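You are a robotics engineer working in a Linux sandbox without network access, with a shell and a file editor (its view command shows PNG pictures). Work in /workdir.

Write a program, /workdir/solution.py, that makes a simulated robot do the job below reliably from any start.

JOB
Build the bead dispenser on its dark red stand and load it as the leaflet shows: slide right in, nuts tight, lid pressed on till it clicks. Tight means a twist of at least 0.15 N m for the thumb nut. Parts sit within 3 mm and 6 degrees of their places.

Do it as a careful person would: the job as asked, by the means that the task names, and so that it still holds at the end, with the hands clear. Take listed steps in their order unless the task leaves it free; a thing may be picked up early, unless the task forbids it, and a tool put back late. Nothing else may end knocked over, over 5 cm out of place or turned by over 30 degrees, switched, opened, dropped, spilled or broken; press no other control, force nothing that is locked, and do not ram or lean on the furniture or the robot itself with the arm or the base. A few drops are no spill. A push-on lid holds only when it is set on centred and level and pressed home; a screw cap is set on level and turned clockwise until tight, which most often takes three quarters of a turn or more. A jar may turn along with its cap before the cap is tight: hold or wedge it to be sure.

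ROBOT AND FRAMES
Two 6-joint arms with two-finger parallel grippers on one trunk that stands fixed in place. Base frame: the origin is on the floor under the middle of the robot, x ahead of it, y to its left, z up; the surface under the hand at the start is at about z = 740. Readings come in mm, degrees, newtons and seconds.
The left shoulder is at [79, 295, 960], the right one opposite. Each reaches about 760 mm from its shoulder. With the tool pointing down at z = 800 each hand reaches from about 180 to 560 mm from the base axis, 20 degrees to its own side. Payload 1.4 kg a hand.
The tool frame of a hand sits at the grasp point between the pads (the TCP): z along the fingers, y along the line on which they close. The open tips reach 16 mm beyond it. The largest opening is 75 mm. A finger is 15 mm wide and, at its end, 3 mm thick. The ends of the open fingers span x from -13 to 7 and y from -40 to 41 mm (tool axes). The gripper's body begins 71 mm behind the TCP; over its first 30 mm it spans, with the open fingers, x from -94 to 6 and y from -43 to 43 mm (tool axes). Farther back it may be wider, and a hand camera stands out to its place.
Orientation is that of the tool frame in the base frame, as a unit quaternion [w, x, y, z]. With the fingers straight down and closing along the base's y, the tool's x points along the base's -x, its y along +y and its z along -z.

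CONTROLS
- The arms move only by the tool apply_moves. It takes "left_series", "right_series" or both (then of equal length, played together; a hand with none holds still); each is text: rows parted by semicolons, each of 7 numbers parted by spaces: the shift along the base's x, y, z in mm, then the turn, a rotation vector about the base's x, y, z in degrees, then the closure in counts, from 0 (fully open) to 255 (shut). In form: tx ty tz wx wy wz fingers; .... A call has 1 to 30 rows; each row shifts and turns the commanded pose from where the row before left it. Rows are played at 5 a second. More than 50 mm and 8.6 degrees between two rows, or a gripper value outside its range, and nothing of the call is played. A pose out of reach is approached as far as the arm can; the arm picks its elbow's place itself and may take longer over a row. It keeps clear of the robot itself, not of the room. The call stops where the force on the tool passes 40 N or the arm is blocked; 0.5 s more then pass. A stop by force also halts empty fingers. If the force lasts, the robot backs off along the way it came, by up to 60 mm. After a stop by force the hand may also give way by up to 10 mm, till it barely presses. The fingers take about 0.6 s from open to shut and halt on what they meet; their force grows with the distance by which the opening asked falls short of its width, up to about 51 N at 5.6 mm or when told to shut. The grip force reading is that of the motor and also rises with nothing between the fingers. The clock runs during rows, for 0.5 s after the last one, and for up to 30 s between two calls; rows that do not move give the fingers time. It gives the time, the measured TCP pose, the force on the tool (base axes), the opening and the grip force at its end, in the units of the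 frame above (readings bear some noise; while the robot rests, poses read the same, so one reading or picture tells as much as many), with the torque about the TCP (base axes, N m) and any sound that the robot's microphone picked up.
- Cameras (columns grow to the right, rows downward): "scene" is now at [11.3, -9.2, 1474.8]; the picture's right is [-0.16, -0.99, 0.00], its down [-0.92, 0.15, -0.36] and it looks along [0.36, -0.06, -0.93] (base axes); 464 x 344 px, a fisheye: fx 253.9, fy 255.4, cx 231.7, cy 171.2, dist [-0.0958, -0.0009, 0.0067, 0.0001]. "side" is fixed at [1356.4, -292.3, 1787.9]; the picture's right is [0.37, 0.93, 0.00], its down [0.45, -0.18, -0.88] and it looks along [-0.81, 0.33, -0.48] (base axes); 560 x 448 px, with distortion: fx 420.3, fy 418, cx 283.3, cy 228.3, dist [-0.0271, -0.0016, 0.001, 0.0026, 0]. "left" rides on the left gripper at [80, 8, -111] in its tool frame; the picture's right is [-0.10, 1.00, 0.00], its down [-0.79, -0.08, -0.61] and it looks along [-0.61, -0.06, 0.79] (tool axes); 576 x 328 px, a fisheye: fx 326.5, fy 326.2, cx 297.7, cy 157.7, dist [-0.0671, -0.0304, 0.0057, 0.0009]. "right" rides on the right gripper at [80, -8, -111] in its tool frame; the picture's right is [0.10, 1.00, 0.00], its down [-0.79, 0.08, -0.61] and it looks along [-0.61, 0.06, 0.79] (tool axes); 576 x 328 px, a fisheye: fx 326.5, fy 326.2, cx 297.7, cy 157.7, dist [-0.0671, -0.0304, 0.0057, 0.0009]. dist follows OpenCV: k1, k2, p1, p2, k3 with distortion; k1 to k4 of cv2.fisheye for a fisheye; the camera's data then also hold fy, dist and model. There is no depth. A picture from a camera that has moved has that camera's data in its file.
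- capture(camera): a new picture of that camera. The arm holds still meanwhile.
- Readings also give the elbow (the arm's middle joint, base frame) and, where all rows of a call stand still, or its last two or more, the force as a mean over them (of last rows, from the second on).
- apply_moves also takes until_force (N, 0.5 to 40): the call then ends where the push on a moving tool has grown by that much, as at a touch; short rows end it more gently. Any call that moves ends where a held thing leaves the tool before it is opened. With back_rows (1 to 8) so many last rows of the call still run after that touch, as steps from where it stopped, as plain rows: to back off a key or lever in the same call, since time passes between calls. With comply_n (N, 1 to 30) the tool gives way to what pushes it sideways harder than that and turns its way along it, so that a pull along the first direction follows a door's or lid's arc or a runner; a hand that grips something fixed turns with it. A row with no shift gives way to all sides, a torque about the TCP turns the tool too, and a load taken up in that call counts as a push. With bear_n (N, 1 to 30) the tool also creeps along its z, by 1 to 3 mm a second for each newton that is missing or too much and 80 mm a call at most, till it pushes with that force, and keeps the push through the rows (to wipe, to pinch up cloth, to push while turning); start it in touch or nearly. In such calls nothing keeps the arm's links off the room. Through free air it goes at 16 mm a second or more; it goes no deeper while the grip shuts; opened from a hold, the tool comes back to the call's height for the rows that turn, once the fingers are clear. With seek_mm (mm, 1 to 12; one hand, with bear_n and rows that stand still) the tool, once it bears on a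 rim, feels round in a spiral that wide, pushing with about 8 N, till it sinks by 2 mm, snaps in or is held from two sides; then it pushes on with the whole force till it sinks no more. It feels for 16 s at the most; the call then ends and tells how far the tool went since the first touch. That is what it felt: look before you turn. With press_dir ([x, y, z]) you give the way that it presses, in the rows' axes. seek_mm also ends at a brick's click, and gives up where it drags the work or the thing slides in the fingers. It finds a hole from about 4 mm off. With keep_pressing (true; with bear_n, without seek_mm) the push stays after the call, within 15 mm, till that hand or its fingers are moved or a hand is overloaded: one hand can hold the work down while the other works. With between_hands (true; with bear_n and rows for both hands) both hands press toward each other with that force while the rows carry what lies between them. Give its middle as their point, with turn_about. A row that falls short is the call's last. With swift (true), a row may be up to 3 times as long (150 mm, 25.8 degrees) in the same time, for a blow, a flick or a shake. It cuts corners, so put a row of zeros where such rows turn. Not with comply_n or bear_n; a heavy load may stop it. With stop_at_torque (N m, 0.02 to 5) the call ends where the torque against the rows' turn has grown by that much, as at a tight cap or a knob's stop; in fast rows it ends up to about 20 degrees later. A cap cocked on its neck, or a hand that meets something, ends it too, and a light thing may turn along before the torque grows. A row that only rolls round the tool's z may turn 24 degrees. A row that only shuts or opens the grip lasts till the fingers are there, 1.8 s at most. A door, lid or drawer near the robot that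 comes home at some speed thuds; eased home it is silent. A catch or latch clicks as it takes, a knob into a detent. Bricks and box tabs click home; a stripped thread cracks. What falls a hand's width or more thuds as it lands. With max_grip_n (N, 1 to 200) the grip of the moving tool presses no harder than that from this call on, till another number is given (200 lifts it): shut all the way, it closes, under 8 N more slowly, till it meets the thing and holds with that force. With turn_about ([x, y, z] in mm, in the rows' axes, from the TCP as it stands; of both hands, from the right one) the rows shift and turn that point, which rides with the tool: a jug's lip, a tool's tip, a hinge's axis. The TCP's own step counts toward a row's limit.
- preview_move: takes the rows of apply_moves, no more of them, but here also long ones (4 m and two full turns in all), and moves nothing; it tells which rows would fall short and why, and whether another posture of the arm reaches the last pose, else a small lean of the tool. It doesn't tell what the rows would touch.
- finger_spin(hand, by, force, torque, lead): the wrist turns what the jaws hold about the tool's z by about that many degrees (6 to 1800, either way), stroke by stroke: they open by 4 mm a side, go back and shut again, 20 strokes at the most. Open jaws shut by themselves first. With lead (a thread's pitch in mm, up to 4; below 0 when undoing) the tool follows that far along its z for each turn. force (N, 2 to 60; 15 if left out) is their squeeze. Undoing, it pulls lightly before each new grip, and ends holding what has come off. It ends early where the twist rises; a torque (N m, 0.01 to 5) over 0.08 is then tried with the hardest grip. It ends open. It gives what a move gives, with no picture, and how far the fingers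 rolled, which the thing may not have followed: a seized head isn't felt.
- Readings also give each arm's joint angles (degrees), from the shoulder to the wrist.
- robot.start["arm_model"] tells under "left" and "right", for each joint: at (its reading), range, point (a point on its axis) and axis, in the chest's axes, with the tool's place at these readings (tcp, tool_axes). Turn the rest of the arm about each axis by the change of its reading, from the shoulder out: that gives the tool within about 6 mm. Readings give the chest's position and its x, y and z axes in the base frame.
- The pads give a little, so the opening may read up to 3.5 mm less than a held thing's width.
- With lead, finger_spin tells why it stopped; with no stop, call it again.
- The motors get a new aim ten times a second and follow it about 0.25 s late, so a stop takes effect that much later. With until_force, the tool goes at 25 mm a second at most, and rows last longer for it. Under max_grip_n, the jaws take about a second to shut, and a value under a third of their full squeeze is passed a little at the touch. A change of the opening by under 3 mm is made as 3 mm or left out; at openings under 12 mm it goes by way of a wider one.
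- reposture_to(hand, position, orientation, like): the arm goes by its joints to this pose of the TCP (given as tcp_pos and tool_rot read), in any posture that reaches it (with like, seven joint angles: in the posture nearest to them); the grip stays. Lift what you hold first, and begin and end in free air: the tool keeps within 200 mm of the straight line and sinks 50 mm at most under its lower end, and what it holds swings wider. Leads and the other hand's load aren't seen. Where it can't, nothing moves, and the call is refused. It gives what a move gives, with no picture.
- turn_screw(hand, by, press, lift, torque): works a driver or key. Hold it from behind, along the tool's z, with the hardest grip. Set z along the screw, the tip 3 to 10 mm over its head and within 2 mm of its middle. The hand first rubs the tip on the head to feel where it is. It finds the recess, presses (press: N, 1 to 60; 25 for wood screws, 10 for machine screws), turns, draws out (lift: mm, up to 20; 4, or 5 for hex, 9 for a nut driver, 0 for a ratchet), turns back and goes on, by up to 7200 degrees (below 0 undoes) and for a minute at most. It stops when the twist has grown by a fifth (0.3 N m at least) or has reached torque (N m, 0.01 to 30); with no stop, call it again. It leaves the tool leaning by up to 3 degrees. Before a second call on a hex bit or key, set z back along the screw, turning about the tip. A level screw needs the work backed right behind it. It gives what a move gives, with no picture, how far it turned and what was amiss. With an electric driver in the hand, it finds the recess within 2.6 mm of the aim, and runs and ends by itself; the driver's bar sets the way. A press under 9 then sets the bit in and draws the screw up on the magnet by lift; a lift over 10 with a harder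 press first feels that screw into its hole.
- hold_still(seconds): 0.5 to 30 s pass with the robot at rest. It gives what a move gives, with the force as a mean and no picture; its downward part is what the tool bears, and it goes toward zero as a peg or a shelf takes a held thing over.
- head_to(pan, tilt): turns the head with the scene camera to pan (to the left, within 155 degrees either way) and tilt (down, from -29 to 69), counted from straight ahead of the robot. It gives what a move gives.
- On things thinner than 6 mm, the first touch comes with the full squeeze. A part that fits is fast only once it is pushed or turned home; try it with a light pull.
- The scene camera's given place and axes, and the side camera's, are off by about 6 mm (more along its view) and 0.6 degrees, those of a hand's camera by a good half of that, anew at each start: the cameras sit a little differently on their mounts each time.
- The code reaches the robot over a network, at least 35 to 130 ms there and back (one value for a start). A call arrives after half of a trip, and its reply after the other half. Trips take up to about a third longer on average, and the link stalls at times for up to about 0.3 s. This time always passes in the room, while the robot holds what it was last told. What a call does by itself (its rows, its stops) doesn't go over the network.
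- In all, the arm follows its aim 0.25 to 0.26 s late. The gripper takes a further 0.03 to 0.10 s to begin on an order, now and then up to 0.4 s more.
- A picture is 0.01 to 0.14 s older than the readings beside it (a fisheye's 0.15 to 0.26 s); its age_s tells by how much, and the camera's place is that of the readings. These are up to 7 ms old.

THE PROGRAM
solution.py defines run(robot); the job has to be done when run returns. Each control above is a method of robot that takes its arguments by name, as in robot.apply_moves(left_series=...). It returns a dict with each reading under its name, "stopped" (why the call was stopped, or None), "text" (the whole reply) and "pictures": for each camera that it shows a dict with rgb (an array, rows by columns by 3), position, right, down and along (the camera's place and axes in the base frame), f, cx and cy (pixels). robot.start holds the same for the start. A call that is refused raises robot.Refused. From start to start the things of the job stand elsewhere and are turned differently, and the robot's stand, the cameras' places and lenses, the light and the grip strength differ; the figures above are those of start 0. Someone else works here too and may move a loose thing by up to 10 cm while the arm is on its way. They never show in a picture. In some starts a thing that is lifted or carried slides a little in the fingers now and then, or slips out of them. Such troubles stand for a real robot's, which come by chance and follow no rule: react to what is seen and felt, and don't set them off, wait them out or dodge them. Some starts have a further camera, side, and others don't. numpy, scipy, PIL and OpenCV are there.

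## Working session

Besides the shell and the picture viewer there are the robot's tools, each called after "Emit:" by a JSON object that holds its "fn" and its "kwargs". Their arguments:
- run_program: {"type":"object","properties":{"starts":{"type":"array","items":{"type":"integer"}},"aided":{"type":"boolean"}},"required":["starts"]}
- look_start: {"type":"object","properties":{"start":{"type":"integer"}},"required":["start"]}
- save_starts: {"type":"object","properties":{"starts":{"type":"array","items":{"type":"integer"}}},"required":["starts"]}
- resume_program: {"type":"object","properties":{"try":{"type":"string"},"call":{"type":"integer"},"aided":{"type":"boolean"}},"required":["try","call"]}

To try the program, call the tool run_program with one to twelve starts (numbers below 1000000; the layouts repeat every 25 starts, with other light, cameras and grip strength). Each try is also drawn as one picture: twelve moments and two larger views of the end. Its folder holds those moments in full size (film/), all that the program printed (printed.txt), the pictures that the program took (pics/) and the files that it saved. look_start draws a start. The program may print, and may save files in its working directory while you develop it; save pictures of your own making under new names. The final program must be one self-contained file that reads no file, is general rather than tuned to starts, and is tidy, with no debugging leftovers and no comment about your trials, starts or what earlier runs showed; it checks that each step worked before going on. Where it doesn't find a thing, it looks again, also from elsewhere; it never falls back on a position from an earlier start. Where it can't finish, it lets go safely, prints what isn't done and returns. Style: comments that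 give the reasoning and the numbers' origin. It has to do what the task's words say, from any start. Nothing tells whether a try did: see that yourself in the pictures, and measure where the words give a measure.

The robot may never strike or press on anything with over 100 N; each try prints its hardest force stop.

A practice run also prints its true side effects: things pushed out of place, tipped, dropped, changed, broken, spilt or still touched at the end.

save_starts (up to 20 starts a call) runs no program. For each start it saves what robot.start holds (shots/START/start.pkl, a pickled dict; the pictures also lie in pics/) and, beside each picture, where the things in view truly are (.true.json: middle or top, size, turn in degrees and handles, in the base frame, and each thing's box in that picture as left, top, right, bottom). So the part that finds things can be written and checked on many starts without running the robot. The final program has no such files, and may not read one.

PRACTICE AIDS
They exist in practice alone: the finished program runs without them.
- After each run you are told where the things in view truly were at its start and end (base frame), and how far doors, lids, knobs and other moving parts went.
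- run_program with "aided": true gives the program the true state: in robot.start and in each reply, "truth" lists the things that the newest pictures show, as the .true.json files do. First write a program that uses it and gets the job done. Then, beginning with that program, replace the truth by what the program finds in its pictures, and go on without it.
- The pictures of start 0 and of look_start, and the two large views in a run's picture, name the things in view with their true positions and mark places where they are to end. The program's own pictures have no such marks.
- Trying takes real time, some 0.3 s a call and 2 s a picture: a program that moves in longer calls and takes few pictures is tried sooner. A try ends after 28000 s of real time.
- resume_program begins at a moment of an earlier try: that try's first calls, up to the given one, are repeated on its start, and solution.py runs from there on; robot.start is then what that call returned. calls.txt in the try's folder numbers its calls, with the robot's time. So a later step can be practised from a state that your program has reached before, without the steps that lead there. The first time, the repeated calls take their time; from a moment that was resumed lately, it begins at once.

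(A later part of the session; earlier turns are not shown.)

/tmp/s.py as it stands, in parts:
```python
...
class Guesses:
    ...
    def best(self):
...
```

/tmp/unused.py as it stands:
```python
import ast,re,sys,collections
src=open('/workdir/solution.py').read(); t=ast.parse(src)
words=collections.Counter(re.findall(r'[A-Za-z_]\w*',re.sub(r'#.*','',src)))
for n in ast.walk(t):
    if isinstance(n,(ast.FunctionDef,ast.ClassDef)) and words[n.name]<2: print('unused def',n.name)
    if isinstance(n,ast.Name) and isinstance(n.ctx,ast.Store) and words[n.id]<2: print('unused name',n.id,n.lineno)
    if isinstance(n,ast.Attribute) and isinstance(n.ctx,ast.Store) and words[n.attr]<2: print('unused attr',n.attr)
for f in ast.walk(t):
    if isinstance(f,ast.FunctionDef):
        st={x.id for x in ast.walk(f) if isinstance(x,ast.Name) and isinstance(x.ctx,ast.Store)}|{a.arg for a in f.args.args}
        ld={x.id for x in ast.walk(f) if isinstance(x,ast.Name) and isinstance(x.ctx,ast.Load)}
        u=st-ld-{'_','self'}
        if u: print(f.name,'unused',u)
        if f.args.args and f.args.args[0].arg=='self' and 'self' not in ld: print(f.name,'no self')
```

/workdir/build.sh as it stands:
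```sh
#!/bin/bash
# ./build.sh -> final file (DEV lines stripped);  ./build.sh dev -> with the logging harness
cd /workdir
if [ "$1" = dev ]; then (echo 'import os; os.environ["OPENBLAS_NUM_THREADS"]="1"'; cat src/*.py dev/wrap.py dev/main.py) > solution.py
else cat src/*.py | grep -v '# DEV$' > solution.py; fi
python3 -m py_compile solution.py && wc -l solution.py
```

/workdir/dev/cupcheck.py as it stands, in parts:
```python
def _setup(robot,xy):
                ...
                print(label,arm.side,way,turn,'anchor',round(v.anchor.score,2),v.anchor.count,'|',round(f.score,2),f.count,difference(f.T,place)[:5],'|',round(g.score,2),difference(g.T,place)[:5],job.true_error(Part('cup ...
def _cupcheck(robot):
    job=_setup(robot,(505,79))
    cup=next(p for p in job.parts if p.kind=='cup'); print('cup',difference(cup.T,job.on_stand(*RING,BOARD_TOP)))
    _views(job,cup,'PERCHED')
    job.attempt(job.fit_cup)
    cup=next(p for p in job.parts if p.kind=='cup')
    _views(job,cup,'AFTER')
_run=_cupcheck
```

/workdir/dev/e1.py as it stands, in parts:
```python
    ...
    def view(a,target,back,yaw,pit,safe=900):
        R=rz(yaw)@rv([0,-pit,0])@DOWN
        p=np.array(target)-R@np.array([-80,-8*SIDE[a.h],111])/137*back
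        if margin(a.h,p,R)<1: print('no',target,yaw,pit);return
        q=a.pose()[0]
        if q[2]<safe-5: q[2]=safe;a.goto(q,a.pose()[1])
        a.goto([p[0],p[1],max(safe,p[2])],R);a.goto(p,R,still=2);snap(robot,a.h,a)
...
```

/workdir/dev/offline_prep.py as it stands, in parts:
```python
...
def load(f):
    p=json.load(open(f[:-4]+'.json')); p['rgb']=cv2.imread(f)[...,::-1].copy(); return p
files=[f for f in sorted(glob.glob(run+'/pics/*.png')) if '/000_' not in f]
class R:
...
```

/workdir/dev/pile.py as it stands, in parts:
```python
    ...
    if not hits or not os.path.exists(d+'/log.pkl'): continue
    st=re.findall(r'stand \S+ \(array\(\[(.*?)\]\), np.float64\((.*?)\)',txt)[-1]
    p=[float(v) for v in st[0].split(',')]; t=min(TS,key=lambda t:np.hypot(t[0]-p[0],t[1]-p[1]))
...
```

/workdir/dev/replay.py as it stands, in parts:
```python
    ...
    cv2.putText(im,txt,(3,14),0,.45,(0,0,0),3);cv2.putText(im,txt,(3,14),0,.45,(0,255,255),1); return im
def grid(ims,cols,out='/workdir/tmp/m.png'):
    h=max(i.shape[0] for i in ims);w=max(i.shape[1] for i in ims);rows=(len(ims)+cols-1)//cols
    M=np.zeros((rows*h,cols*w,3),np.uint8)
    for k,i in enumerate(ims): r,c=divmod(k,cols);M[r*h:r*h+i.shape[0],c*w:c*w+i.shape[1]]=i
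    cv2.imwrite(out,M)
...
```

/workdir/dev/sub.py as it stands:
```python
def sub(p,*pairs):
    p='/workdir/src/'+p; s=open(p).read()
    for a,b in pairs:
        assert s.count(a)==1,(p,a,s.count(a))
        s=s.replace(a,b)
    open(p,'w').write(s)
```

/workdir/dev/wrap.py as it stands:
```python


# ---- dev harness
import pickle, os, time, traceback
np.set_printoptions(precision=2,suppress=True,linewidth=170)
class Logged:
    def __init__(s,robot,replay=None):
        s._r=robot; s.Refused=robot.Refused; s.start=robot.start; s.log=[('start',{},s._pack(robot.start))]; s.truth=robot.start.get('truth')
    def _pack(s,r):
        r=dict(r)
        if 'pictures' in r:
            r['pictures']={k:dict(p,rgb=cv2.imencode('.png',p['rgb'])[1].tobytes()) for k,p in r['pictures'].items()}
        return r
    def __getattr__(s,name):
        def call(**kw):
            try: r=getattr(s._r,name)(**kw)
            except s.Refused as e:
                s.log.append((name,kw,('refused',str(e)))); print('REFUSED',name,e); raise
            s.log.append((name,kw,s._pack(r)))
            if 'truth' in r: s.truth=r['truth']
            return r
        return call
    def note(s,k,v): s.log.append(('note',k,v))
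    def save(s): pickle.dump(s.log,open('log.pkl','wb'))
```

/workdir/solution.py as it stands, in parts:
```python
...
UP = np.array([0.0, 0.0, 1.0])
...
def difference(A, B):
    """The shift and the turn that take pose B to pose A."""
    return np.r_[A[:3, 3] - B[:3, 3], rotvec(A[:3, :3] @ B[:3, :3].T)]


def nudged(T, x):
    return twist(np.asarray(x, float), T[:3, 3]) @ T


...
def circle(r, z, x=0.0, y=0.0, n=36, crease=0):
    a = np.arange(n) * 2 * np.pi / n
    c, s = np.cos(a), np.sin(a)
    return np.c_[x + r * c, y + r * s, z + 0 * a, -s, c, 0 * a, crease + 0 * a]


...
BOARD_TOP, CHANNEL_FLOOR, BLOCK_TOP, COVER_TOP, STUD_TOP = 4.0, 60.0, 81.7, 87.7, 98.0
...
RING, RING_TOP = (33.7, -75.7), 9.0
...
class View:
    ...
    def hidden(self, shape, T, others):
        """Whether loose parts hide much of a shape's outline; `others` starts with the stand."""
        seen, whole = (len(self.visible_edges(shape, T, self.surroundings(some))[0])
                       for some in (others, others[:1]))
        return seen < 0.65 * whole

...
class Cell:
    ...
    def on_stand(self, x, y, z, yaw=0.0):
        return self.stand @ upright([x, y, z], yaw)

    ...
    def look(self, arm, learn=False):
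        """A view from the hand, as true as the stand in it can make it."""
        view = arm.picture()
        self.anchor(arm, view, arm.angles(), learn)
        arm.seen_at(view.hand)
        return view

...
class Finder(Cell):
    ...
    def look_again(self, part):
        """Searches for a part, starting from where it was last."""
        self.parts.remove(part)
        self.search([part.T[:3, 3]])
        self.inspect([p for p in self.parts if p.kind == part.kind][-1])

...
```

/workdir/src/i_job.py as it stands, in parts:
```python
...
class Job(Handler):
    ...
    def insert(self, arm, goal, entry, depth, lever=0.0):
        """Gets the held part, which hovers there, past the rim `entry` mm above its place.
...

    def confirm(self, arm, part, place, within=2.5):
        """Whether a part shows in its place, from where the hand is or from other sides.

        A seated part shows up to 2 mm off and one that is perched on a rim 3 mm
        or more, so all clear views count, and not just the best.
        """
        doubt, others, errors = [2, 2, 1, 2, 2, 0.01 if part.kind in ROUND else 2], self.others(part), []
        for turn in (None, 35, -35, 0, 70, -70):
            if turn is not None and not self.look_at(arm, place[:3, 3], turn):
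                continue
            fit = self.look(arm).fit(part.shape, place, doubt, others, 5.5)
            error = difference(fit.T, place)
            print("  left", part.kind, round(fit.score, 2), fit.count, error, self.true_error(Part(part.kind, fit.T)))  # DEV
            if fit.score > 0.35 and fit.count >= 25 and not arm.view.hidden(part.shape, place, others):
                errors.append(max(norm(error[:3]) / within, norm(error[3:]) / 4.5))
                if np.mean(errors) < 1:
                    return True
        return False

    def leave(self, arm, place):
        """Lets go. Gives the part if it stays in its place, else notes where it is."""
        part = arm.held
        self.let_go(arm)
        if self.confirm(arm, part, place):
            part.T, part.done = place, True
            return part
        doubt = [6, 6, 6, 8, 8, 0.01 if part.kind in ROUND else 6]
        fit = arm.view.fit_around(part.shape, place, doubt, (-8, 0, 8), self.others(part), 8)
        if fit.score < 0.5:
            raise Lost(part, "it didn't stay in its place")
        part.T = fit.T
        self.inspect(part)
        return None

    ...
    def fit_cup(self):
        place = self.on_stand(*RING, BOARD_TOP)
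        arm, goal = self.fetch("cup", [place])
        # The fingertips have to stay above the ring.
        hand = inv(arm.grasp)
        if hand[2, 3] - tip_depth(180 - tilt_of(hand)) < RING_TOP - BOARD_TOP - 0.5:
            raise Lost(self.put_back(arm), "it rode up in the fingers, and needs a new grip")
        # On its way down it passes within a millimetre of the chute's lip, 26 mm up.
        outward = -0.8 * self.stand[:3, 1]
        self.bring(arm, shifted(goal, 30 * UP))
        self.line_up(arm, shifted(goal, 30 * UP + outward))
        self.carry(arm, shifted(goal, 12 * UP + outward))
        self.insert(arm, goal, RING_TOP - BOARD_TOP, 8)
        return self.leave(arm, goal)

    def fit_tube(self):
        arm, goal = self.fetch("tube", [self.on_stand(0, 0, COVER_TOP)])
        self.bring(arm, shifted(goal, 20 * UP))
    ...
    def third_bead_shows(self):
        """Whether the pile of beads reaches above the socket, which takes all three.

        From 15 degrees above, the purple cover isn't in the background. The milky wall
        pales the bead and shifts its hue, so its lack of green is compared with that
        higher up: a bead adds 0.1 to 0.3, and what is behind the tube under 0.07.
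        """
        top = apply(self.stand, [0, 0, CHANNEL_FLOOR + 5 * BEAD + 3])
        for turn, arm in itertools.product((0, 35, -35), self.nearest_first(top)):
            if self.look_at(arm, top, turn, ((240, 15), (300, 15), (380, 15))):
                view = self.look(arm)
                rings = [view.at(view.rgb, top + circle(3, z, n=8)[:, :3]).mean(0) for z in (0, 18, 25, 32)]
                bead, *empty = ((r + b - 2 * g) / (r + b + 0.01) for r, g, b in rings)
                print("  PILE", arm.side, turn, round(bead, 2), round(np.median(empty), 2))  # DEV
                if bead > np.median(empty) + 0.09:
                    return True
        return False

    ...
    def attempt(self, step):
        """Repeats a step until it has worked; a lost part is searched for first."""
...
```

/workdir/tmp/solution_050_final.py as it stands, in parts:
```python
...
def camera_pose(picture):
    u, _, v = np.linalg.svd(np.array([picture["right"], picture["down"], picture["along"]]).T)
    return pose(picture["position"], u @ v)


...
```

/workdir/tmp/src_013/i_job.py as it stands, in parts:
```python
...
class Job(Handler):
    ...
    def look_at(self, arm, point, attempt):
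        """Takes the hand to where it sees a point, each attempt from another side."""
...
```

```bash
cd /workdir/dev && cat > /tmp/e.py <<'E'
from sub import sub
sub('i_job.py',
('''    def confirm(self, arm, part, place, within=2.5):
        """Whether a part shows in its place, from where the hand is or from other sides.

        A seated part shows up to 2 mm off and one that is perched on a rim 3 mm
        or more, so all clear views count, and not just the best.
        """
''','''    def confirm(self, arm, part, place, within=2.5, perches=()):
        """Whether a part shows in its place, from where the hand is or from other sides.

        A seated part shows up to 2 mm off and one that is perched on a rim 3 mm
        or more, so all clear views count, and not just the best. A fit tends to
        stay where it starts, so it also starts from the poses `perches`; by
        chance one of those scores up to 0.07 more, and the true one over 0.2.
        """
'''),
('''            fit = self.look(arm).fit(part.shape, place, doubt, others, 5.5)
            error = difference(fit.T, place)
''','''            view = self.look(arm)
            fits = [view.fit(part.shape, T, doubt, others, 5.5) for T in (place, *perches)]
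            fit = max(fits, key=lambda f: f.score + 0.13 * (f is fits[0]))
            error = difference(fit.T, place)
'''),
('''and not arm.view.hidden(part.shape, place, others):''','''and not view.hidden(part.shape, place, others):'''),
('''    def leave(self, arm, place):''','''    def leave(self, arm, place, perches=()):'''),
('''        if self.confirm(arm, part, place):
            part.T, part.done''','''        if self.confirm(arm, part, place, perches=perches):
            part.T, part.done'''),
('''        self.insert(arm, goal, RING_TOP - BOARD_TOP, 8)
        return self.leave(arm, goal)
''','''        self.insert(arm, goal, RING_TOP - BOARD_TOP, 8)
        # With one side up on the 5 mm ring it would be 3 mm aside and up, and tilt by 7 degrees.
        sides = circle(1, 0, n=6)[:, :3]
        return self.leave(arm, goal, [nudged(goal, [*3 * (d + UP), *7 * np.cross(d, UP)]) for d in sides])
'''))
E
PYTHONPATH=. python3 /tmp/e.py; cd ..; python3 - <<'E'
s=open('dev/cupcheck.py').read()
s=s[:s.index('def _cupcheck')]+'''def _cupcheck(robot):
    job=_setup(robot,(505,79))
    cup=next(p for p in job.parts if p.kind=='cup'); goal=job.on_stand(*RING,BOARD_TOP); arm=job.arms['left']
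    job.look_at(arm,goal[:3,3],0)
    arm.held=cup; job.let_go=lambda a:setattr(a,'held',None)
    sides=circle(1,0,n=6)[:,:3]
    try: print('LEAVE',job.leave(arm,goal,[nudged(goal,[*3*(d+UP),*7*np.cross(d,UP)]) for d in sides]),difference(cup.T,goal))
    except Lost as e: print('Lost',e); job.look_again(e.part)
    del job.let_go
    job.attempt(job.fit_cup)
_run=_cupcheck
'''
open('dev/cupcheck.py','w').write(s)
E
./build.sh dev; cat dev/cupcheck.py >> solution.py
```

```text
2434 solution.py
```

Emit:
{"fn": "resume_program", "kwargs": {"try": "runs/050_start214", "call": 612, "aided": true}}

```text
start 214: the program ran to its end; ended at 1188 s after 88 calls; force stops 0; side effects: none; picture: runs/052_start214/film.png
truly, at the start (base frame, mm): dispenser slide middle [291.0, 346.0, 759.0], turned 80.0 degrees; dispenser cover middle [555.0, 239.0, 750.0], turned -178.0 degrees; dispenser tube middle [327.0, -252.0, 781.0], turned -106.0 degrees; catch cup middle [606.0, 29.0, 749.0], turned -134.0 degrees; gumball bead middle [517.0, -105.0, 764.0], turned -85.0 degrees; gumball bead middle [522.0, -155.0, 764.0], turned -85.0 degrees; gumball bead middle [547.0, -298.0, 750.0], turned 108.0 degrees; thumb nut middle [332.0, 221.0, 747.0], turned -155.0 degrees; thumb nut middle [329.0, 133.0, 747.0], turned -176.0 degrees; dispenser lid middle [602.0, -108.0, 746.0], turned 93.0 degrees; capsule cup middle [485.0, -398.0, 754.0], turned -90.0 degrees; puffy flower charm middle [545.0, -484.0, 746.0], turned -60.0 degrees; capsule cup middle [530.0, -326.0, 754.0], turned -90.0 degrees; puffy heart charm middle [555.0, -550.0, 746.0], turned -85.0 degrees; capsule cup middle [565.0, -400.0, 754.0], turned -90.0 degrees; puffy butterfly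 charm middle [551.0, -610.0, 746.0], turned -78.0 degrees
truly, at the end (base frame, mm): dispenser slide middle [505.0, 63.0, 819.0], turned -90.0 degrees; dispenser cover middle [505.0, 79.0, 832.0], turned 91.0 degrees; dispenser tube middle [327.0, -252.0, 781.0], turned -106.0 degrees; catch cup middle [430.0, 46.0, 753.0], turned -99.0 degrees; gumball bead middle [517.0, -105.0, 764.0], turned -85.0 degrees; gumball bead middle [522.0, -155.0, 764.0], turned -85.0 degrees; gumball bead middle [547.0, -298.0, 750.0], turned 108.0 degrees; thumb nut middle [477.0, 125.0, 834.0], turned 177.0 degrees; thumb nut middle [533.0, 35.0, 834.0], turned -158.0 degrees; dispenser lid middle [602.0, -108.0, 746.0], turned 93.0 degrees; bead rest middle [522.0, -155.0, 747.0], turned -85.0 degrees; dispenser leaflet middle [751.0, -60.0, 873.0], turned -90.0 degrees; capsule cup middle [530.0, -326.0, 754.0], turned -90.0 degrees; finished sample tray middle [754.0, 290.0, 782.0], turned 90.0 degrees; capsule cup middle [485.0, -398.0, 754.0], turned -90.0 degrees; puffy flower charm middle [545.0, -484.0, 746.0], turned -60.0 degrees
```

```bash
cd /workdir; grep -v "cand\|  low" runs/052_start214/out.txt | sed 's/np.float64//g' | cut -c1-160
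```

```text
  left cup 0.87 56 [ 3.79 -0.15  3.48  1.49 -7.84 -0.09] TRUE [ 0.6 -0.2  0.7] tilt 8 #41
  left cup 0.91 60 [ 3.9   0.48  3.61  1.58 -7.37 -0.1 ] TRUE [-0.   0.   0.8] tilt 8 #43
  left cup 0.61 44 [ 3.31 -0.76  0.53  0.73 -1.33 -0.  ] TRUE [ 1.1  0.4 -2.2] tilt 8 #45
  left cup 0.9 61 [ 4.05 -0.2   3.24  1.55 -7.88 -0.09] TRUE [0.6 0.1 0.5] tilt 8 #47
  left cup 0.88 59 [ 3.81  0.89  3.68  1.74 -7.14 -0.11] TRUE [-0.4 -0.   0.9] tilt 8 #49
  left cup 0.72 26 [ 0.44 -2.14  0.67  0.61 -1.43 -0.  ] TRUE [ 2.4 -2.5 -2. ] tilt 8 #51
LEAVE None [ 2.42 -2.07  1.72 -1.84 -5.72 -0.  ] #51
TAKE cup left 6.3 -15 300 [431.72  43.23 745.72] #51
  refit 0.87 0.87 79 [-1.07  1.42  1.98  3.01 -0.01  0.49] #53
  refit 0.86 0.86 81 [-1.03 -0.73  0.11 -0.05 -0.17 -0.27] #55
  refit 0.83 0.83 83 [-0.43 -0.26  0.24  0.03 -0.08  0.05] #58
  closed 42.6 [0.34 0.28 0.03] #60
   held 0.71 66 [ 0.74  0.33 -0.17 -0.71  0.19 -0.  ] anchor 0.67 112 #62
  sight 107 [-29.86  52.04  40.    -6.47  11.28  -0.  ] #62
   held 0.64 66 [-0.09  0.39  0.    0.83  0.33 -0.  ] anchor 0.83 133 #64
   held 0.66 66 [ 0.1  -0.35  0.04 -0.74 -0.23  0.  ] anchor 0.88 82 #66
   held 0.71 66 [ 0.1   0.18  0.06  0.33 -0.37 -0.  ] anchor 0.86 69 #69
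  line [ 0.55  0.19 -0.33  0.    0.06 -0.34] TRUE [-1.  -0.9 -0. ] tilt 2 #69
   held 0.72 63 [-0.06  0.2   0.05  0.42  0.17 -0.  ] anchor 0.79 69 #73
  line [-0.63 -0.5  -0.35  0.39  0.28 -0.27] TRUE [-1.2 -1.3 -0. ] tilt 2 #73
   held 0.76 62 [-0.32 -0.31  0.06 -0.8   0.95  0.  ] anchor 0.56 70 #81
  PECK [0. 0.] False at [-0.79  0.42 -4.9 ] [-5.4, 4.6, 6.0] TRUE [-0.2 -1.3 -0.6] tilt 0 #81
  left cup 0.83 79 [-0.24  0.15  1.09 -0.19  0.81 -0.  ] TRUE [ 0.  -0.8  1.4] tilt 0 #85
cpu 11.858932286 #85
```

```bash
cd /workdir && ./build.sh && awk 'length>110' solution.py | head; python3 /tmp/unused.py; cp solution.py tmp/solution_053_final.py; grep -n "DEV\|truth\|open(" solution.py
```

```text
2344 solution.py
unused def run
balls no self
measure_mount no self
carry no self
let_go no self
feel_around no self
```

Emit:
{"fn": "run_program", "kwargs": {"starts": [202,204,206,211,218,239]}}

```text
start 202: the program ran to its end; ended at 1260 s after 793 calls; force stops 0; side effects: none; picture: runs/053_start202/film.png
truly, at the start (base frame, mm): dispenser slide middle [445.0, 218.0, 759.0], turned 172.0 degrees; dispenser cover middle [643.0, 270.0, 750.0], turned -59.0 degrees; dispenser tube middle [526.0, -206.0, 781.0], turned 151.0 degrees; catch cup middle [576.0, -349.0, 749.0], turned 116.0 degrees; gumball bead middle [418.0, -58.0, 762.0], turned -36.0 degrees; gumball bead middle [382.0, -129.0, 750.0], turned 36.0 degrees; gumball bead middle [472.0, -279.0, 750.0], turned 12.0 degrees; thumb nut middle [493.0, 161.0, 747.0], turned 75.0 degrees; dispenser lid middle [636.0, -162.0, 746.0], turned 64.0 degrees; capsule cup middle [585.0, -498.0, 754.0], turned -90.0 degrees
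truly, at the end (base frame, mm): dispenser slide middle [605.0, -38.0, 819.0], turned -90.0 degrees; dispenser cover middle [604.0, -20.0, 832.0], turned -90.0 degrees; dispenser tube middle [604.0, -20.0, 868.0], turned 150.0 degrees; catch cup middle [530.0, -53.0, 753.0], turned 82.0 degrees; gumball bead middle [604.0, -19.0, 830.0], turned -166.0 degrees; thumb nut middle [633.0, -65.0, 834.0], turned -1.0 degrees; thumb nut middle [577.0, 25.0, 834.0], turned 174.0 degrees; dispenser lid middle [604.0, -20.0, 910.0], turned 66.0 degrees
Done: the dispenser is built and loaded.

start 204: the program ran to its end; ended at 1189 s after 746 calls; force stops 0; side effects: none; picture: runs/053_start204/film.png
truly, at the start (base frame, mm): dispenser slide middle [635.0, -22.0, 759.0], turned -44.0 degrees; dispenser cover middle [604.0, -315.0, 750.0], turned 48.0 degrees; dispenser tube middle [463.0, -453.0, 781.0], turned 51.0 degrees; catch cup middle [517.0, -81.0, 749.0], turned 80.0 degrees; gumball bead middle [413.0, -192.0, 750.0], turned 17.0 degrees; gumball bead middle [281.0, -278.0, 750.0], turned -95.0 degrees; gumball bead middle [311.0, -331.0, 762.0], turned -63.0 degrees; thumb nut middle [578.0, -147.0, 747.0], turned 32.0 degrees; thumb nut middle [643.0, -218.0, 747.0], turned -30.0 degrees; dispenser lid middle [522.0, -397.0, 746.0], turned -128.0 degrees; bead rest middle [331.0, -316.0, 747.0], turned -134.0 degrees; capsule cup middle [251.0, -569.0, 754.0], turned -135.0 degrees; capsule cup middle [168.0, -589.0, 754.0], turned -135.0 degrees; capsule cup middle [223.0, -647.0, 754.0], turned -135.0 degrees; dispenser leaflet middle [606.0, -540.0, 873.0], turned -135.0 degrees
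truly, at the end (base frame, mm): dispenser slide middle [507.0, -277.0, 819.0], turned -135.0 degrees; dispenser cover middle [519.0, -265.0, 832.0], turned -135.0 degrees; dispenser tube middle [519.0, -265.0, 868.0], turned 85.0 degrees; catch cup middle [443.0, -236.0, 753.0], turned -34.0 degrees; gumball bead middle [518.0, -265.0, 830.0], turned -164.0 degrees; gumball bead middle [521.0, -264.0, 810.0], turned 121.0 degrees; gumball bead middle [520.0, -264.0, 849.0], turned 55.0 degrees; thumb nut middle [508.0, -317.0, 834.0], turned 116.0 degrees; thumb nut middle [532.0, -214.0, 834.0], turned 83.0 degrees; dispenser lid middle [519.0, -265.0, 910.0], turned -47.0 degrees; capsule cup middle [168.0, -589.0, 754.0], turned -135.0 degrees; capsule cup middle [251.0, -569.0, 754.0], turned -135.0 degrees; capsule cup middle [223.0, -647.0, 754.0], turned -135.0 degrees; puffy flower charm middle [149.0, -692.0, 746.0], turned -105.0 degrees; puffy heart charm middle [110.0, -746.0, 746.0], turned -130.0 degrees; bead rest middle [331.0, -316.0, 747.0], turned -134.0 degrees
Done: the dispenser is built and loaded.

start 206: the program ran to its end; ended at 1252 s after 831 calls; force stops 0; side effects: none; picture: runs/053_start206/film.png
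truly, at the start (base frame, mm): dispenser slide middle [459.0, 402.0, 759.0], turned -57.0 degrees; dispenser cover middle [602.0, 404.0, 750.0], turned 3.0 degrees; dispenser tube middle [623.0, 4.0, 781.0], turned 101.0 degrees; catch cup middle [621.0, -98.0, 749.0], turned -79.0 degrees; gumball bead middle [488.0, 43.0, 750.0], turned 149.0 degrees; gumball bead middle [381.0, -11.0, 750.0], turned 134.0 degrees; gumball bead middle [435.0, -143.0, 750.0], turned -100.0 degrees; thumb nut middle [329.0, 240.0, 747.0], turned -69.0 degrees; thumb nut middle [520.0, 286.0, 747.0], turned -145.0 degrees; dispenser lid middle [556.0, -52.0, 746.0], turned -81.0 degrees; capsule cup middle [535.0, -348.0, 754.0], turned -90.0 degrees; bead rest middle [482.0, -45.0, 747.0], turned -86.0 degrees; puffy flower charm middle [594.0, -435.0, 746.0], turned -60.0 degrees; capsule cup middle [580.0, -275.0, 754.0], turned -90.0 degrees; capsule cup middle [615.0, -350.0, 754.0], turned -90.0 degrees; puffy heart charm middle [605.0, -500.0, 746.0], turned -85.0 degrees
truly, at the end (base frame, mm): dispenser slide middle [555.0, 112.0, 819.0], turned -90.0 degrees; dispenser cover middle [555.0, 129.0, 832.0], turned -89.0 degrees; dispenser tube middle [555.0, 129.0, 868.0], turned 101.0 degrees; catch cup middle [479.0, 95.0, 753.0], turned -96.0 degrees; gumball bead middle [556.0, 130.0, 830.0], turned -145.0 degrees; gumball bead middle [555.0, 128.0, 849.0], turned -4.0 degrees; thumb nut middle [527.0, 175.0, 834.0], turned 43.0 degrees; thumb nut middle [583.0, 85.0, 834.0], turned -125.0 degrees; dispenser lid middle [555.0, 129.0, 910.0], turned -65.0 degrees
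Looking again for the cover: it isn't where it was
Done: the dispenser is built and loaded.

start 211: the program ran to its end; ended at 1167 s after 728 calls; force stops 0; side effects: none; picture: runs/053_start211/film.png
truly, at the start (base frame, mm): dispenser slide middle [246.0, 282.0, 759.0], turned 113.0 degrees; dispenser cover middle [540.0, 387.0, 750.0], turned 144.0 degrees; dispenser tube middle [519.0, -116.0, 781.0], turned 117.0 degrees; catch cup middle [601.0, 206.0, 749.0], turned -123.0 degrees; gumball bead middle [527.0, 26.0, 750.0], turned -160.0 degrees; gumball bead middle [374.0, -7.0, 750.0], turned -124.0 degrees; gumball bead middle [489.0, -58.0, 750.0], turned 174.0 degrees; thumb nut middle [340.0, 160.0, 747.0], turned -156.0 degrees; thumb nut middle [398.0, 269.0, 747.0], turned 140.0 degrees; dispenser lid middle [548.0, 1.0, 746.0], turned -143.0 degrees; bead rest middle [433.0, -7.0, 747.0], turned -90.0 degrees; capsule cup middle [530.0, -225.0, 754.0], turned -90.0 degrees; capsule cup middle [485.0, -298.0, 754.0], turned -90.0 degrees
truly, at the end (base frame, mm): dispenser slide middle [505.0, 163.0, 819.0], turned -90.0 degrees; dispenser cover middle [505.0, 179.0, 832.0], turned 90.0 degrees; dispenser tube middle [505.0, 179.0, 868.0], turned 122.0 degrees; catch cup middle [430.0, 145.0, 753.0], turned 0.0 degrees; gumball bead middle [505.0, 178.0, 830.0], turned -139.0 degrees; gumball bead middle [505.0, 180.0, 849.0], turned -38.0 degrees; thumb nut middle [533.0, 135.0, 834.0], turned -48.0 degrees; thumb nut middle [477.0, 225.0, 834.0], turned 65.0 degrees; dispenser lid middle [505.0, 179.0, 910.0], turned 174.0 degrees; puffy butterfly charm middle [551.0, -510.0, 746.0], turned -78.0 degrees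; capsule cup middle [485.0, -298.0, 754.0], turned -90.0 degrees
Looking again for the cup: the hand can't get down to it
Done: the dispenser is built and loaded.

start 218: the program ran to its end; ended at 1184 s after 721 calls; force stops 0; side effects: none; picture: runs/053_start218/film.png
truly, at the start (base frame, mm): dispenser slide middle [364.0, 478.0, 759.0], turned -132.0 degrees; dispenser cover middle [560.0, 473.0, 750.0], turned -162.0 degrees; dispenser tube middle [509.0, -146.0, 781.0], turned 39.0 degrees; catch cup middle [583.0, -144.0, 749.0], turned 17.0 degrees; gumball bead middle [422.0, 42.0, 750.0], turned -53.0 degrees; gumball bead middle [485.0, -24.0, 762.0], turned -19.0 degrees; gumball bead middle [530.0, -58.0, 762.0], turned 66.0 degrees; thumb nut middle [359.0, 242.0, 747.0], turned 156.0 degrees; thumb nut middle [561.0, 309.0, 747.0], turned 162.0 degrees; dispenser lid middle [635.0, -34.0, 746.0], turned 30.0 degrees; capsule cup middle [535.0, -298.0, 754.0], turned -90.0 degrees; puffy flower charm middle [594.0, -385.0, 746.0], turned -60.0 degrees; puffy heart charm middle [605.0, -450.0, 746.0], turned -85.0 degrees; puffy butterfly charm middle [601.0, -510.0, 746.0], turned -78.0 degrees; capsule cup middle [615.0, -300.0, 754.0], turned -90.0 degrees; capsule cup middle [580.0, -225.0, 754.0], turned -90.0 degrees
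truly, at the end (base frame, mm): dispenser slide middle [555.0, 162.0, 819.0], turned -90.0 degrees; dispenser cover middle [554.0, 181.0, 832.0], turned 90.0 degrees; dispenser tube middle [555.0, 180.0, 868.0], turned -173.0 degrees; catch cup middle [480.0, 146.0, 753.0], turned -32.0 degrees; gumball bead middle [555.0, 179.0, 830.0], turned 17.0 degrees; gumball bead middle [555.0, 181.0, 850.0], turned 4.0 degrees; thumb nut middle [583.0, 135.0, 834.0], turned -179.0 degrees; thumb nut middle [527.0, 225.0, 834.0], turned -109.0 degrees; dispenser lid middle [555.0, 180.0, 910.0], turned 25.0 degrees
Looking again for the lid: it isn't where it was
Done: the dispenser is built and loaded.

start 239: the program ran to its end; ended at 1193 s after 768 calls; force stops 0; side effects: none; picture: runs/053_start239/film.png
truly, at the start (base frame, mm): dispenser slide middle [291.0, 345.0, 759.0], turned 80.0 degrees; dispenser cover middle [556.0, 239.0, 750.0], turned -178.0 degrees; dispenser tube middle [327.0, -252.0, 781.0], turned -106.0 degrees; catch cup middle [606.0, 29.0, 749.0], turned -134.0 degrees; gumball bead middle [517.0, -105.0, 764.0], turned -85.0 degrees; gumball bead middle [522.0, -155.0, 764.0], turned -85.0 degrees; gumball bead middle [547.0, -298.0, 750.0], turned 108.0 degrees; thumb nut middle [332.0, 221.0, 747.0], turned -155.0 degrees; thumb nut middle [329.0, 133.0, 747.0], turned -176.0 degrees; dispenser lid middle [602.0, -109.0, 746.0], turned 93.0 degrees; capsule cup middle [485.0, -398.0, 754.0], turned -90.0 degrees; puffy flower charm middle [544.0, -485.0, 746.0], turned -60.0 degrees; capsule cup middle [530.0, -326.0, 754.0], turned -90.0 degrees; puffy heart charm middle [555.0, -550.0, 746.0], turned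 -85.0 degrees; capsule cup middle [565.0, -400.0, 754.0], turned -90.0 degrees; puffy butterfly charm middle [551.0, -610.0, 746.0], turned -78.0 degrees
truly, at the end (base frame, mm): dispenser slide middle [505.0, 61.0, 819.0], turned -90.0 degrees; dispenser cover middle [505.0, 79.0, 832.0], turned 91.0 degrees; dispenser tube middle [506.0, 80.0, 868.0], turned 34.0 degrees; catch cup middle [429.0, 45.0, 753.0], turned -72.0 degrees; gumball bead middle [507.0, 80.0, 849.0], turned 1.0 degrees; thumb nut middle [477.0, 125.0, 834.0], turned 178.0 degrees; thumb nut middle [533.0, 35.0, 834.0], turned -159.0 degrees; dispenser lid middle [506.0, 80.0, 910.0], turned 73.0 degrees; capsule cup middle [485.0, -398.0, 754.0], turned -90.0 degrees; puffy flower charm middle [544.0, -485.0, 746.0], turned -60.0 degrees
Looking again for the bead: the hand can't get down to it
Done: the dispenser is built and loaded.
```

```bash
cd /workdir && cat > dev/endpics.py <<'E'
"""endpics.py RUN... : the low side view of the tube (bead count) and the last hand picture of each run."""
import sys,glob,json,cv2,numpy as np
rows=[]
for run in sys.argv[1:]:
    fs=[f for f in sorted(glob.glob(run+'/pics/*.png')) if '/000_' not in f][-26:]
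    J=[json.load(open(f[:-4]+'.json')) for f in fs]
    low=[f for f,j in zip(fs,J) if abs(np.degrees(np.arcsin(-j['along'][2]))-5)<5.5 and 880<j['position'][2]<985]
    pick=[low[-1] if low else fs[0],fs[-1]]
    ims=[]
    for f in pick:
        im=cv2.rotate(cv2.imread(f),cv2.ROTATE_180)[100:328,150:420]; im=cv2.resize(im,None,fx=1.5,fy=1.5,interpolation=cv2.INTER_CUBIC)
        cv2.putText(im,run[-3:]+' '+f.split('/')[-1][:-4],(3,16),0,.55,(0,255,255),2); ims.append(im)
    rows.append(np.hstack(ims))
cv2.imwrite('/workdir/tmp/m.png',np.vstack([np.hstack(rows[i:i+2]) for i in range(0,len(rows),2)]))
E
python3 dev/endpics.py runs/053_*
```

```text
(no output)
```

View /workdir/tmp/m.png

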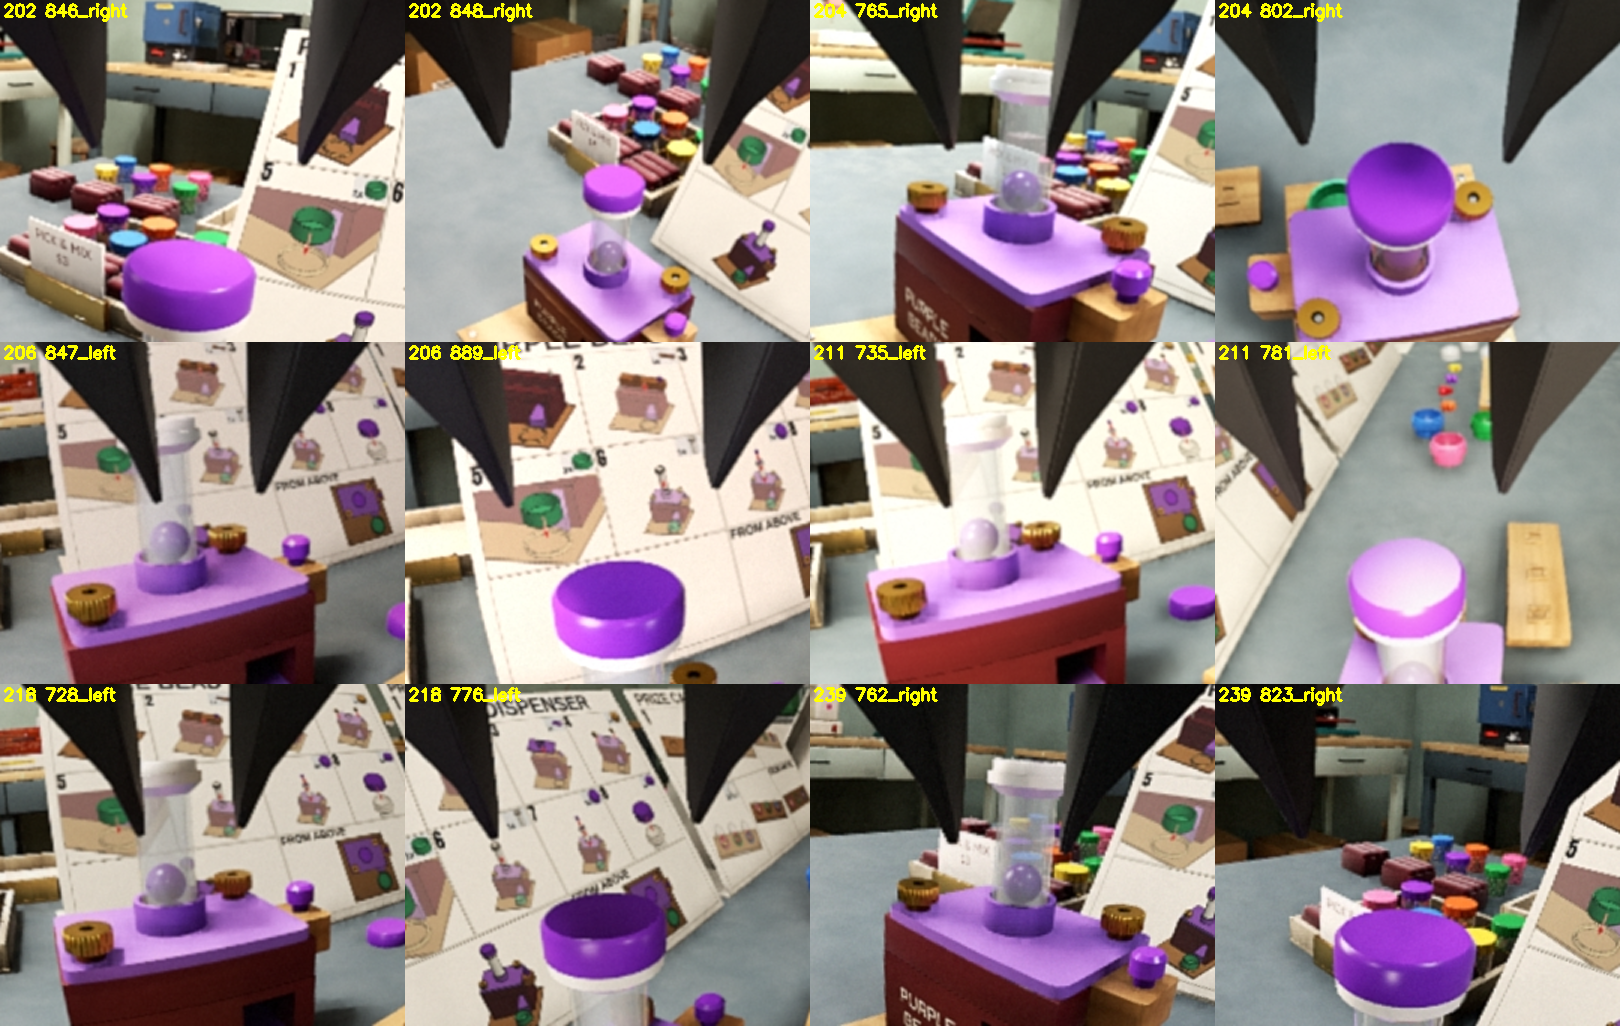

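Emit:
{"fn": "run_program", "kwargs": {"starts": [200,207,212,215,221,223]}}

```text
start 200: the program ran to its end; ended at 1091 s after 716 calls; force stops 0; side effects: none; picture: runs/054_start200/film.png
truly, at the start (base frame, mm): dispenser slide middle [441.0, 407.0, 759.0], turned 124.0 degrees; dispenser cover middle [325.0, 229.0, 750.0], turned 39.0 degrees; dispenser tube middle [521.0, -235.0, 781.0], turned -3.0 degrees; catch cup middle [602.0, 75.0, 749.0], turned -167.0 degrees; gumball bead middle [285.0, 23.0, 762.0], turned -120.0 degrees; gumball bead middle [341.0, -69.0, 750.0], turned 127.0 degrees; gumball bead middle [283.0, -83.0, 762.0], turned 18.0 degrees; thumb nut middle [478.0, 250.0, 747.0], turned -168.0 degrees; thumb nut middle [426.0, 178.0, 747.0], turned -3.0 degrees; dispenser lid middle [453.0, -178.0, 746.0], turned -28.0 degrees; bead rest middle [302.0, -35.0, 747.0], turned -93.0 degrees; capsule cup middle [530.0, -325.0, 754.0], turned -90.0 degrees; capsule cup middle [485.0, -398.0, 754.0], turned -90.0 degrees
truly, at the end (base frame, mm): dispenser slide middle [505.0, 63.0, 819.0], turned -90.0 degrees; dispenser cover middle [505.0, 79.0, 832.0], turned 91.0 degrees; dispenser tube middle [506.0, 79.0, 868.0], turned -118.0 degrees; catch cup middle [430.0, 46.0, 753.0], turned -112.0 degrees; gumball bead middle [506.0, 78.0, 829.0], turned 76.0 degrees; gumball bead middle [506.0, 80.0, 849.0], turned 45.0 degrees; thumb nut middle [533.0, 35.0, 834.0], turned -142.0 degrees; thumb nut middle [477.0, 125.0, 834.0], turned -82.0 degrees; dispenser lid middle [506.0, 79.0, 910.0], turned -29.0 degrees; capsule cup middle [485.0, -398.0, 754.0], turned -90.0 degrees; puffy flower charm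 middle [545.0, -484.0, 746.0], turned -60.0 degrees
Done: the dispenser is built and loaded.

start 207: the program ran to its end; ended at 1557 s after 1012 calls; force stops 0; side effects: none; picture: runs/054_start207/film.png
truly, at the start (base frame, mm): dispenser slide middle [521.0, 411.0, 759.0], turned 100.0 degrees; dispenser cover middle [659.0, 350.0, 750.0], turned 105.0 degrees; dispenser tube middle [561.0, -234.0, 781.0], turned 10.0 degrees; catch cup middle [632.0, 3.0, 749.0], turned -97.0 degrees; gumball bead middle [487.0, 57.0, 750.0], turned 97.0 degrees; gumball bead middle [450.0, -8.0, 750.0], turned 1.0 degrees; gumball bead middle [451.0, -76.0, 750.0], turned -139.0 degrees; thumb nut middle [397.0, 242.0, 747.0], turned 141.0 degrees; thumb nut middle [479.0, 241.0, 747.0], turned -159.0 degrees; dispenser lid middle [591.0, -140.0, 746.0], turned 2.0 degrees; capsule cup middle [585.0, -348.0, 754.0], turned -90.0 degrees; puffy flower charm middle [645.0, -434.0, 746.0], turned -60.0 degrees; bead rest middle [525.0, -55.0, 747.0], turned -90.0 degrees; capsule cup middle [630.0, -275.0, 754.0], turned -90.0 degrees
truly, at the end (base frame, mm): dispenser slide middle [605.0, 113.0, 819.0], turned -90.0 degrees; dispenser cover middle [605.0, 130.0, 832.0], turned 91.0 degrees; dispenser tube middle [606.0, 129.0, 868.0], turned -115.0 degrees; catch cup middle [530.0, 96.0, 753.0], turned -4.0 degrees; gumball bead middle [607.0, 129.0, 830.0], turned -70.0 degrees; gumball bead middle [603.0, 130.0, 810.0], turned 122.0 degrees; gumball bead middle [604.0, 129.0, 849.0], turned -78.0 degrees; thumb nut middle [577.0, 175.0, 834.0], turned 149.0 degrees; thumb nut middle [633.0, 85.0, 834.0], turned -126.0 degrees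; dispenser lid middle [606.0, 129.0, 910.0], turned 86.0 degrees
Looking again for the slide: it slipped out of the fingers
Looking again for the cup: it isn't where it was
Looking again for the cup: it rode up in the fingers, and needs a new grip
Done: the dispenser is built and loaded.

start 212: the program ran to its end; ended at 1290 s after 849 calls; force stops 0; side effects: none; picture: runs/054_start212/film.png
truly, at the start (base frame, mm): dispenser slide middle [356.0, 352.0, 759.0], turned -95.0 degrees; dispenser cover middle [546.0, 367.0, 750.0], turned -93.0 degrees; dispenser tube middle [602.0, -13.0, 781.0], turned 174.0 degrees; catch cup middle [589.0, -118.0, 749.0], turned 169.0 degrees; gumball bead middle [507.0, 33.0, 750.0], turned 19.0 degrees; gumball bead middle [358.0, -74.0, 750.0], turned 10.0 degrees; gumball bead middle [397.0, -117.0, 750.0], turned 141.0 degrees; thumb nut middle [339.0, 161.0, 747.0], turned -45.0 degrees; thumb nut middle [499.0, 244.0, 747.0], turned -101.0 degrees; dispenser lid middle [530.0, 1.0, 746.0], turned -158.0 degrees; capsule cup middle [485.0, -348.0, 754.0], turned -90.0 degrees; puffy flower charm middle [544.0, -435.0, 746.0], turned -60.0 degrees; capsule cup middle [530.0, -275.0, 754.0], turned -90.0 degrees; capsule cup middle [565.0, -350.0, 754.0], turned -90.0 degrees; bead rest middle [423.0, -46.0, 747.0], turned -83.0 degrees; puffy heart charm middle [555.0, -500.0, 746.0], turned -85.0 degrees
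truly, at the end (base frame, mm): dispenser slide middle [505.0, 113.0, 819.0], turned -90.0 degrees; dispenser cover middle [505.0, 129.0, 832.0], turned 91.0 degrees; dispenser tube middle [506.0, 129.0, 868.0], turned 177.0 degrees; catch cup middle [429.0, 97.0, 754.0], turned 140.0 degrees; thumb nut middle [477.0, 175.0, 834.0], turned -140.0 degrees; thumb nut middle [533.0, 85.0, 834.0], turned -127.0 degrees; dispenser lid middle [506.0, 129.0, 910.0], turned 88.0 degrees; capsule cup middle [485.0, -348.0, 754.0], turned -90.0 degrees
Looking again for the tube: it isn't where it was
Done: the dispenser is built and loaded.

start 215: the program ran to its end; ended at 2030 s after 1286 calls; force stops 0; side effects: none; picture: runs/054_start215/film.png
truly, at the start (base frame, mm): dispenser slide middle [345.0, 215.0, 759.0], turned -2.0 degrees; dispenser cover middle [595.0, 341.0, 750.0], turned -142.0 degrees; dispenser tube middle [437.0, -215.0, 781.0], turned 4.0 degrees; catch cup middle [505.0, -201.0, 749.0], turned -149.0 degrees; gumball bead middle [416.0, 22.0, 750.0], turned -14.0 degrees; gumball bead middle [423.0, -46.0, 750.0], turned 114.0 degrees; gumball bead middle [384.0, -143.0, 750.0], turned -7.0 degrees; thumb nut middle [506.0, 245.0, 747.0], turned -6.0 degrees; thumb nut middle [658.0, 213.0, 747.0], turned -45.0 degrees; dispenser lid middle [625.0, 23.0, 746.0], turned -75.0 degrees; capsule cup middle [535.0, -348.0, 754.0], turned -90.0 degrees; bead rest middle [475.0, -55.0, 747.0], turned -90.0 degrees; puffy flower charm middle [595.0, -434.0, 746.0], turned -60.0 degrees; puffy heart charm middle [605.0, -500.0, 746.0], turned -85.0 degrees; capsule cup middle [580.0, -275.0, 754.0], turned -90.0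 degrees; capsule cup middle [615.0, -350.0, 754.0], turned -90.0 degrees
truly, at the end (base frame, mm): dispenser slide middle [555.0, 108.0, 819.0], turned -90.0 degrees; dispenser cover middle [555.0, 129.0, 832.0], turned 90.0 degrees; dispenser tube middle [556.0, 129.0, 868.0], turned 148.0 degrees; catch cup middle [480.0, 97.0, 753.0], turned -73.0 degrees; thumb nut middle [527.0, 175.0, 834.0], turned -13.0 degrees; dispenser lid middle [357.0, -2.0, 746.0], turned -159.0 degrees
Looking again for the cover: it didn't go in, and needs a new grip
Looking again for the bead: the hand can't get down to it
Looking again for the bead: it isn't where it was
Stopped (can't find: bead). Not done: count of the beads, lid

start 221: the program ran to its end; ended at 1137 s after 699 calls; force stops 0; side effects: none; picture: runs/054_start221/film.png
truly, at the start (base frame, mm): dispenser slide middle [397.0, 239.0, 759.0], turned -21.0 degrees; dispenser cover middle [572.0, 236.0, 750.0], turned 86.0 degrees; dispenser tube middle [571.0, -157.0, 781.0], turned -174.0 degrees; catch cup middle [343.0, -326.0, 749.0], turned -39.0 degrees; gumball bead middle [338.0, -47.0, 750.0], turned 20.0 degrees; gumball bead middle [490.0, -145.0, 750.0], turned -69.0 degrees; gumball bead middle [355.0, -209.0, 750.0], turned 18.0 degrees; thumb nut middle [349.0, 113.0, 747.0], turned -76.0 degrees; thumb nut middle [432.0, 155.0, 747.0], turned -149.0 degrees; dispenser lid middle [513.0, -124.0, 746.0], turned -104.0 degrees; bead rest middle [420.0, -186.0, 747.0], turned -86.0 degrees; capsule cup middle [530.0, -375.0, 754.0], turned -90.0 degrees; capsule cup middle [485.0, -448.0, 754.0], turned -90.0 degrees
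truly, at the end (base frame, mm): dispenser slide middle [505.0, 12.0, 819.0], turned -90.0 degrees; dispenser cover middle [505.0, 29.0, 832.0], turned -90.0 degrees; dispenser tube middle [506.0, 29.0, 868.0], turned -175.0 degrees; catch cup middle [429.0, -4.0, 753.0], turned 46.0 degrees; gumball bead middle [506.0, 28.0, 810.0], turned 85.0 degrees; gumball bead middle [506.0, 28.0, 850.0], turned 72.0 degrees; gumball bead middle [505.0, 30.0, 830.0], turned 138.0 degrees; thumb nut middle [533.0, -15.0, 834.0], turned -116.0 degrees; thumb nut middle [477.0, 75.0, 834.0], turned -177.0 degrees; dispenser lid middle [506.0, 29.0, 910.0], turned -103.0 degrees; capsule cup middle [485.0, -448.0, 754.0], turned -90.0 degrees; puffy flower charm middle [544.0, -535.0, 746.0], turned -60.0 degrees
Done: the dispenser is built and loaded.

start 223: the program ran to its end; ended at 1177 s after 740 calls; force stops 0; side effects: none; picture: runs/054_start223/film.png
truly, at the start (base frame, mm): dispenser slide middle [322.0, 257.0, 759.0], turned -11.0 degrees; dispenser cover middle [531.0, 347.0, 750.0], turned -171.0 degrees; dispenser tube middle [521.0, -47.0, 781.0], turned 180.0 degrees; catch cup middle [522.0, -231.0, 749.0], turned 0.0 degrees; gumball bead middle [358.0, 17.0, 750.0], turned 127.0 degrees; gumball bead middle [343.0, -99.0, 750.0], turned 121.0 degrees; gumball bead middle [467.0, -144.0, 750.0], turned -89.0 degrees; thumb nut middle [336.0, 100.0, 747.0], turned -65.0 degrees; thumb nut middle [430.0, 208.0, 747.0], turned -96.0 degrees; dispenser lid middle [548.0, -142.0, 746.0], turned -73.0 degrees; capsule cup middle [485.0, -398.0, 754.0], turned -90.0 degrees; capsule cup middle [530.0, -325.0, 754.0], turned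 -90.0 degrees; puffy flower charm middle [544.0, -485.0, 746.0], turned -60.0 degrees; capsule cup middle [565.0, -400.0, 754.0], turned -90.0 degrees; puffy heart charm middle [555.0, -550.0, 746.0], turned -85.0 degrees; puffy butterfly charm middle [551.0, -610.0, 746.0], turned -78.0 degrees
truly, at the end (base frame, mm): dispenser slide middle [505.0, 62.0, 819.0], turned -90.0 degrees; dispenser cover middle [504.0, 80.0, 832.0], turned 90.0 degrees; dispenser tube middle [504.0, 80.0, 868.0], turned 179.0 degrees; catch cup middle [430.0, 46.0, 753.0], turned 29.0 degrees; gumball bead middle [503.0, 80.0, 850.0], turned -67.0 degrees; thumb nut middle [533.0, 35.0, 834.0], turned -41.0 degrees; thumb nut middle [477.0, 125.0, 834.0], turned -125.0 degrees; dispenser lid middle [504.0, 80.0, 910.0], turned -66.0 degrees; capsule cup middle [485.0, -398.0, 754.0], turned -90.0 degrees; puffy flower charm middle [544.0, -485.0, 746.0], turned -60.0 degrees; puffy heart charm middle [555.0, -550.0, 746.0], turned -85.0 degrees; puffy butterfly charm middle [551.0, -610.0, 746.0], turned -78.0 degrees
Done: the dispenser is built and loaded.
```

```bash
cd /workdir; python3 dev/endpics.py runs/054_*
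```

```text
(no output)
```

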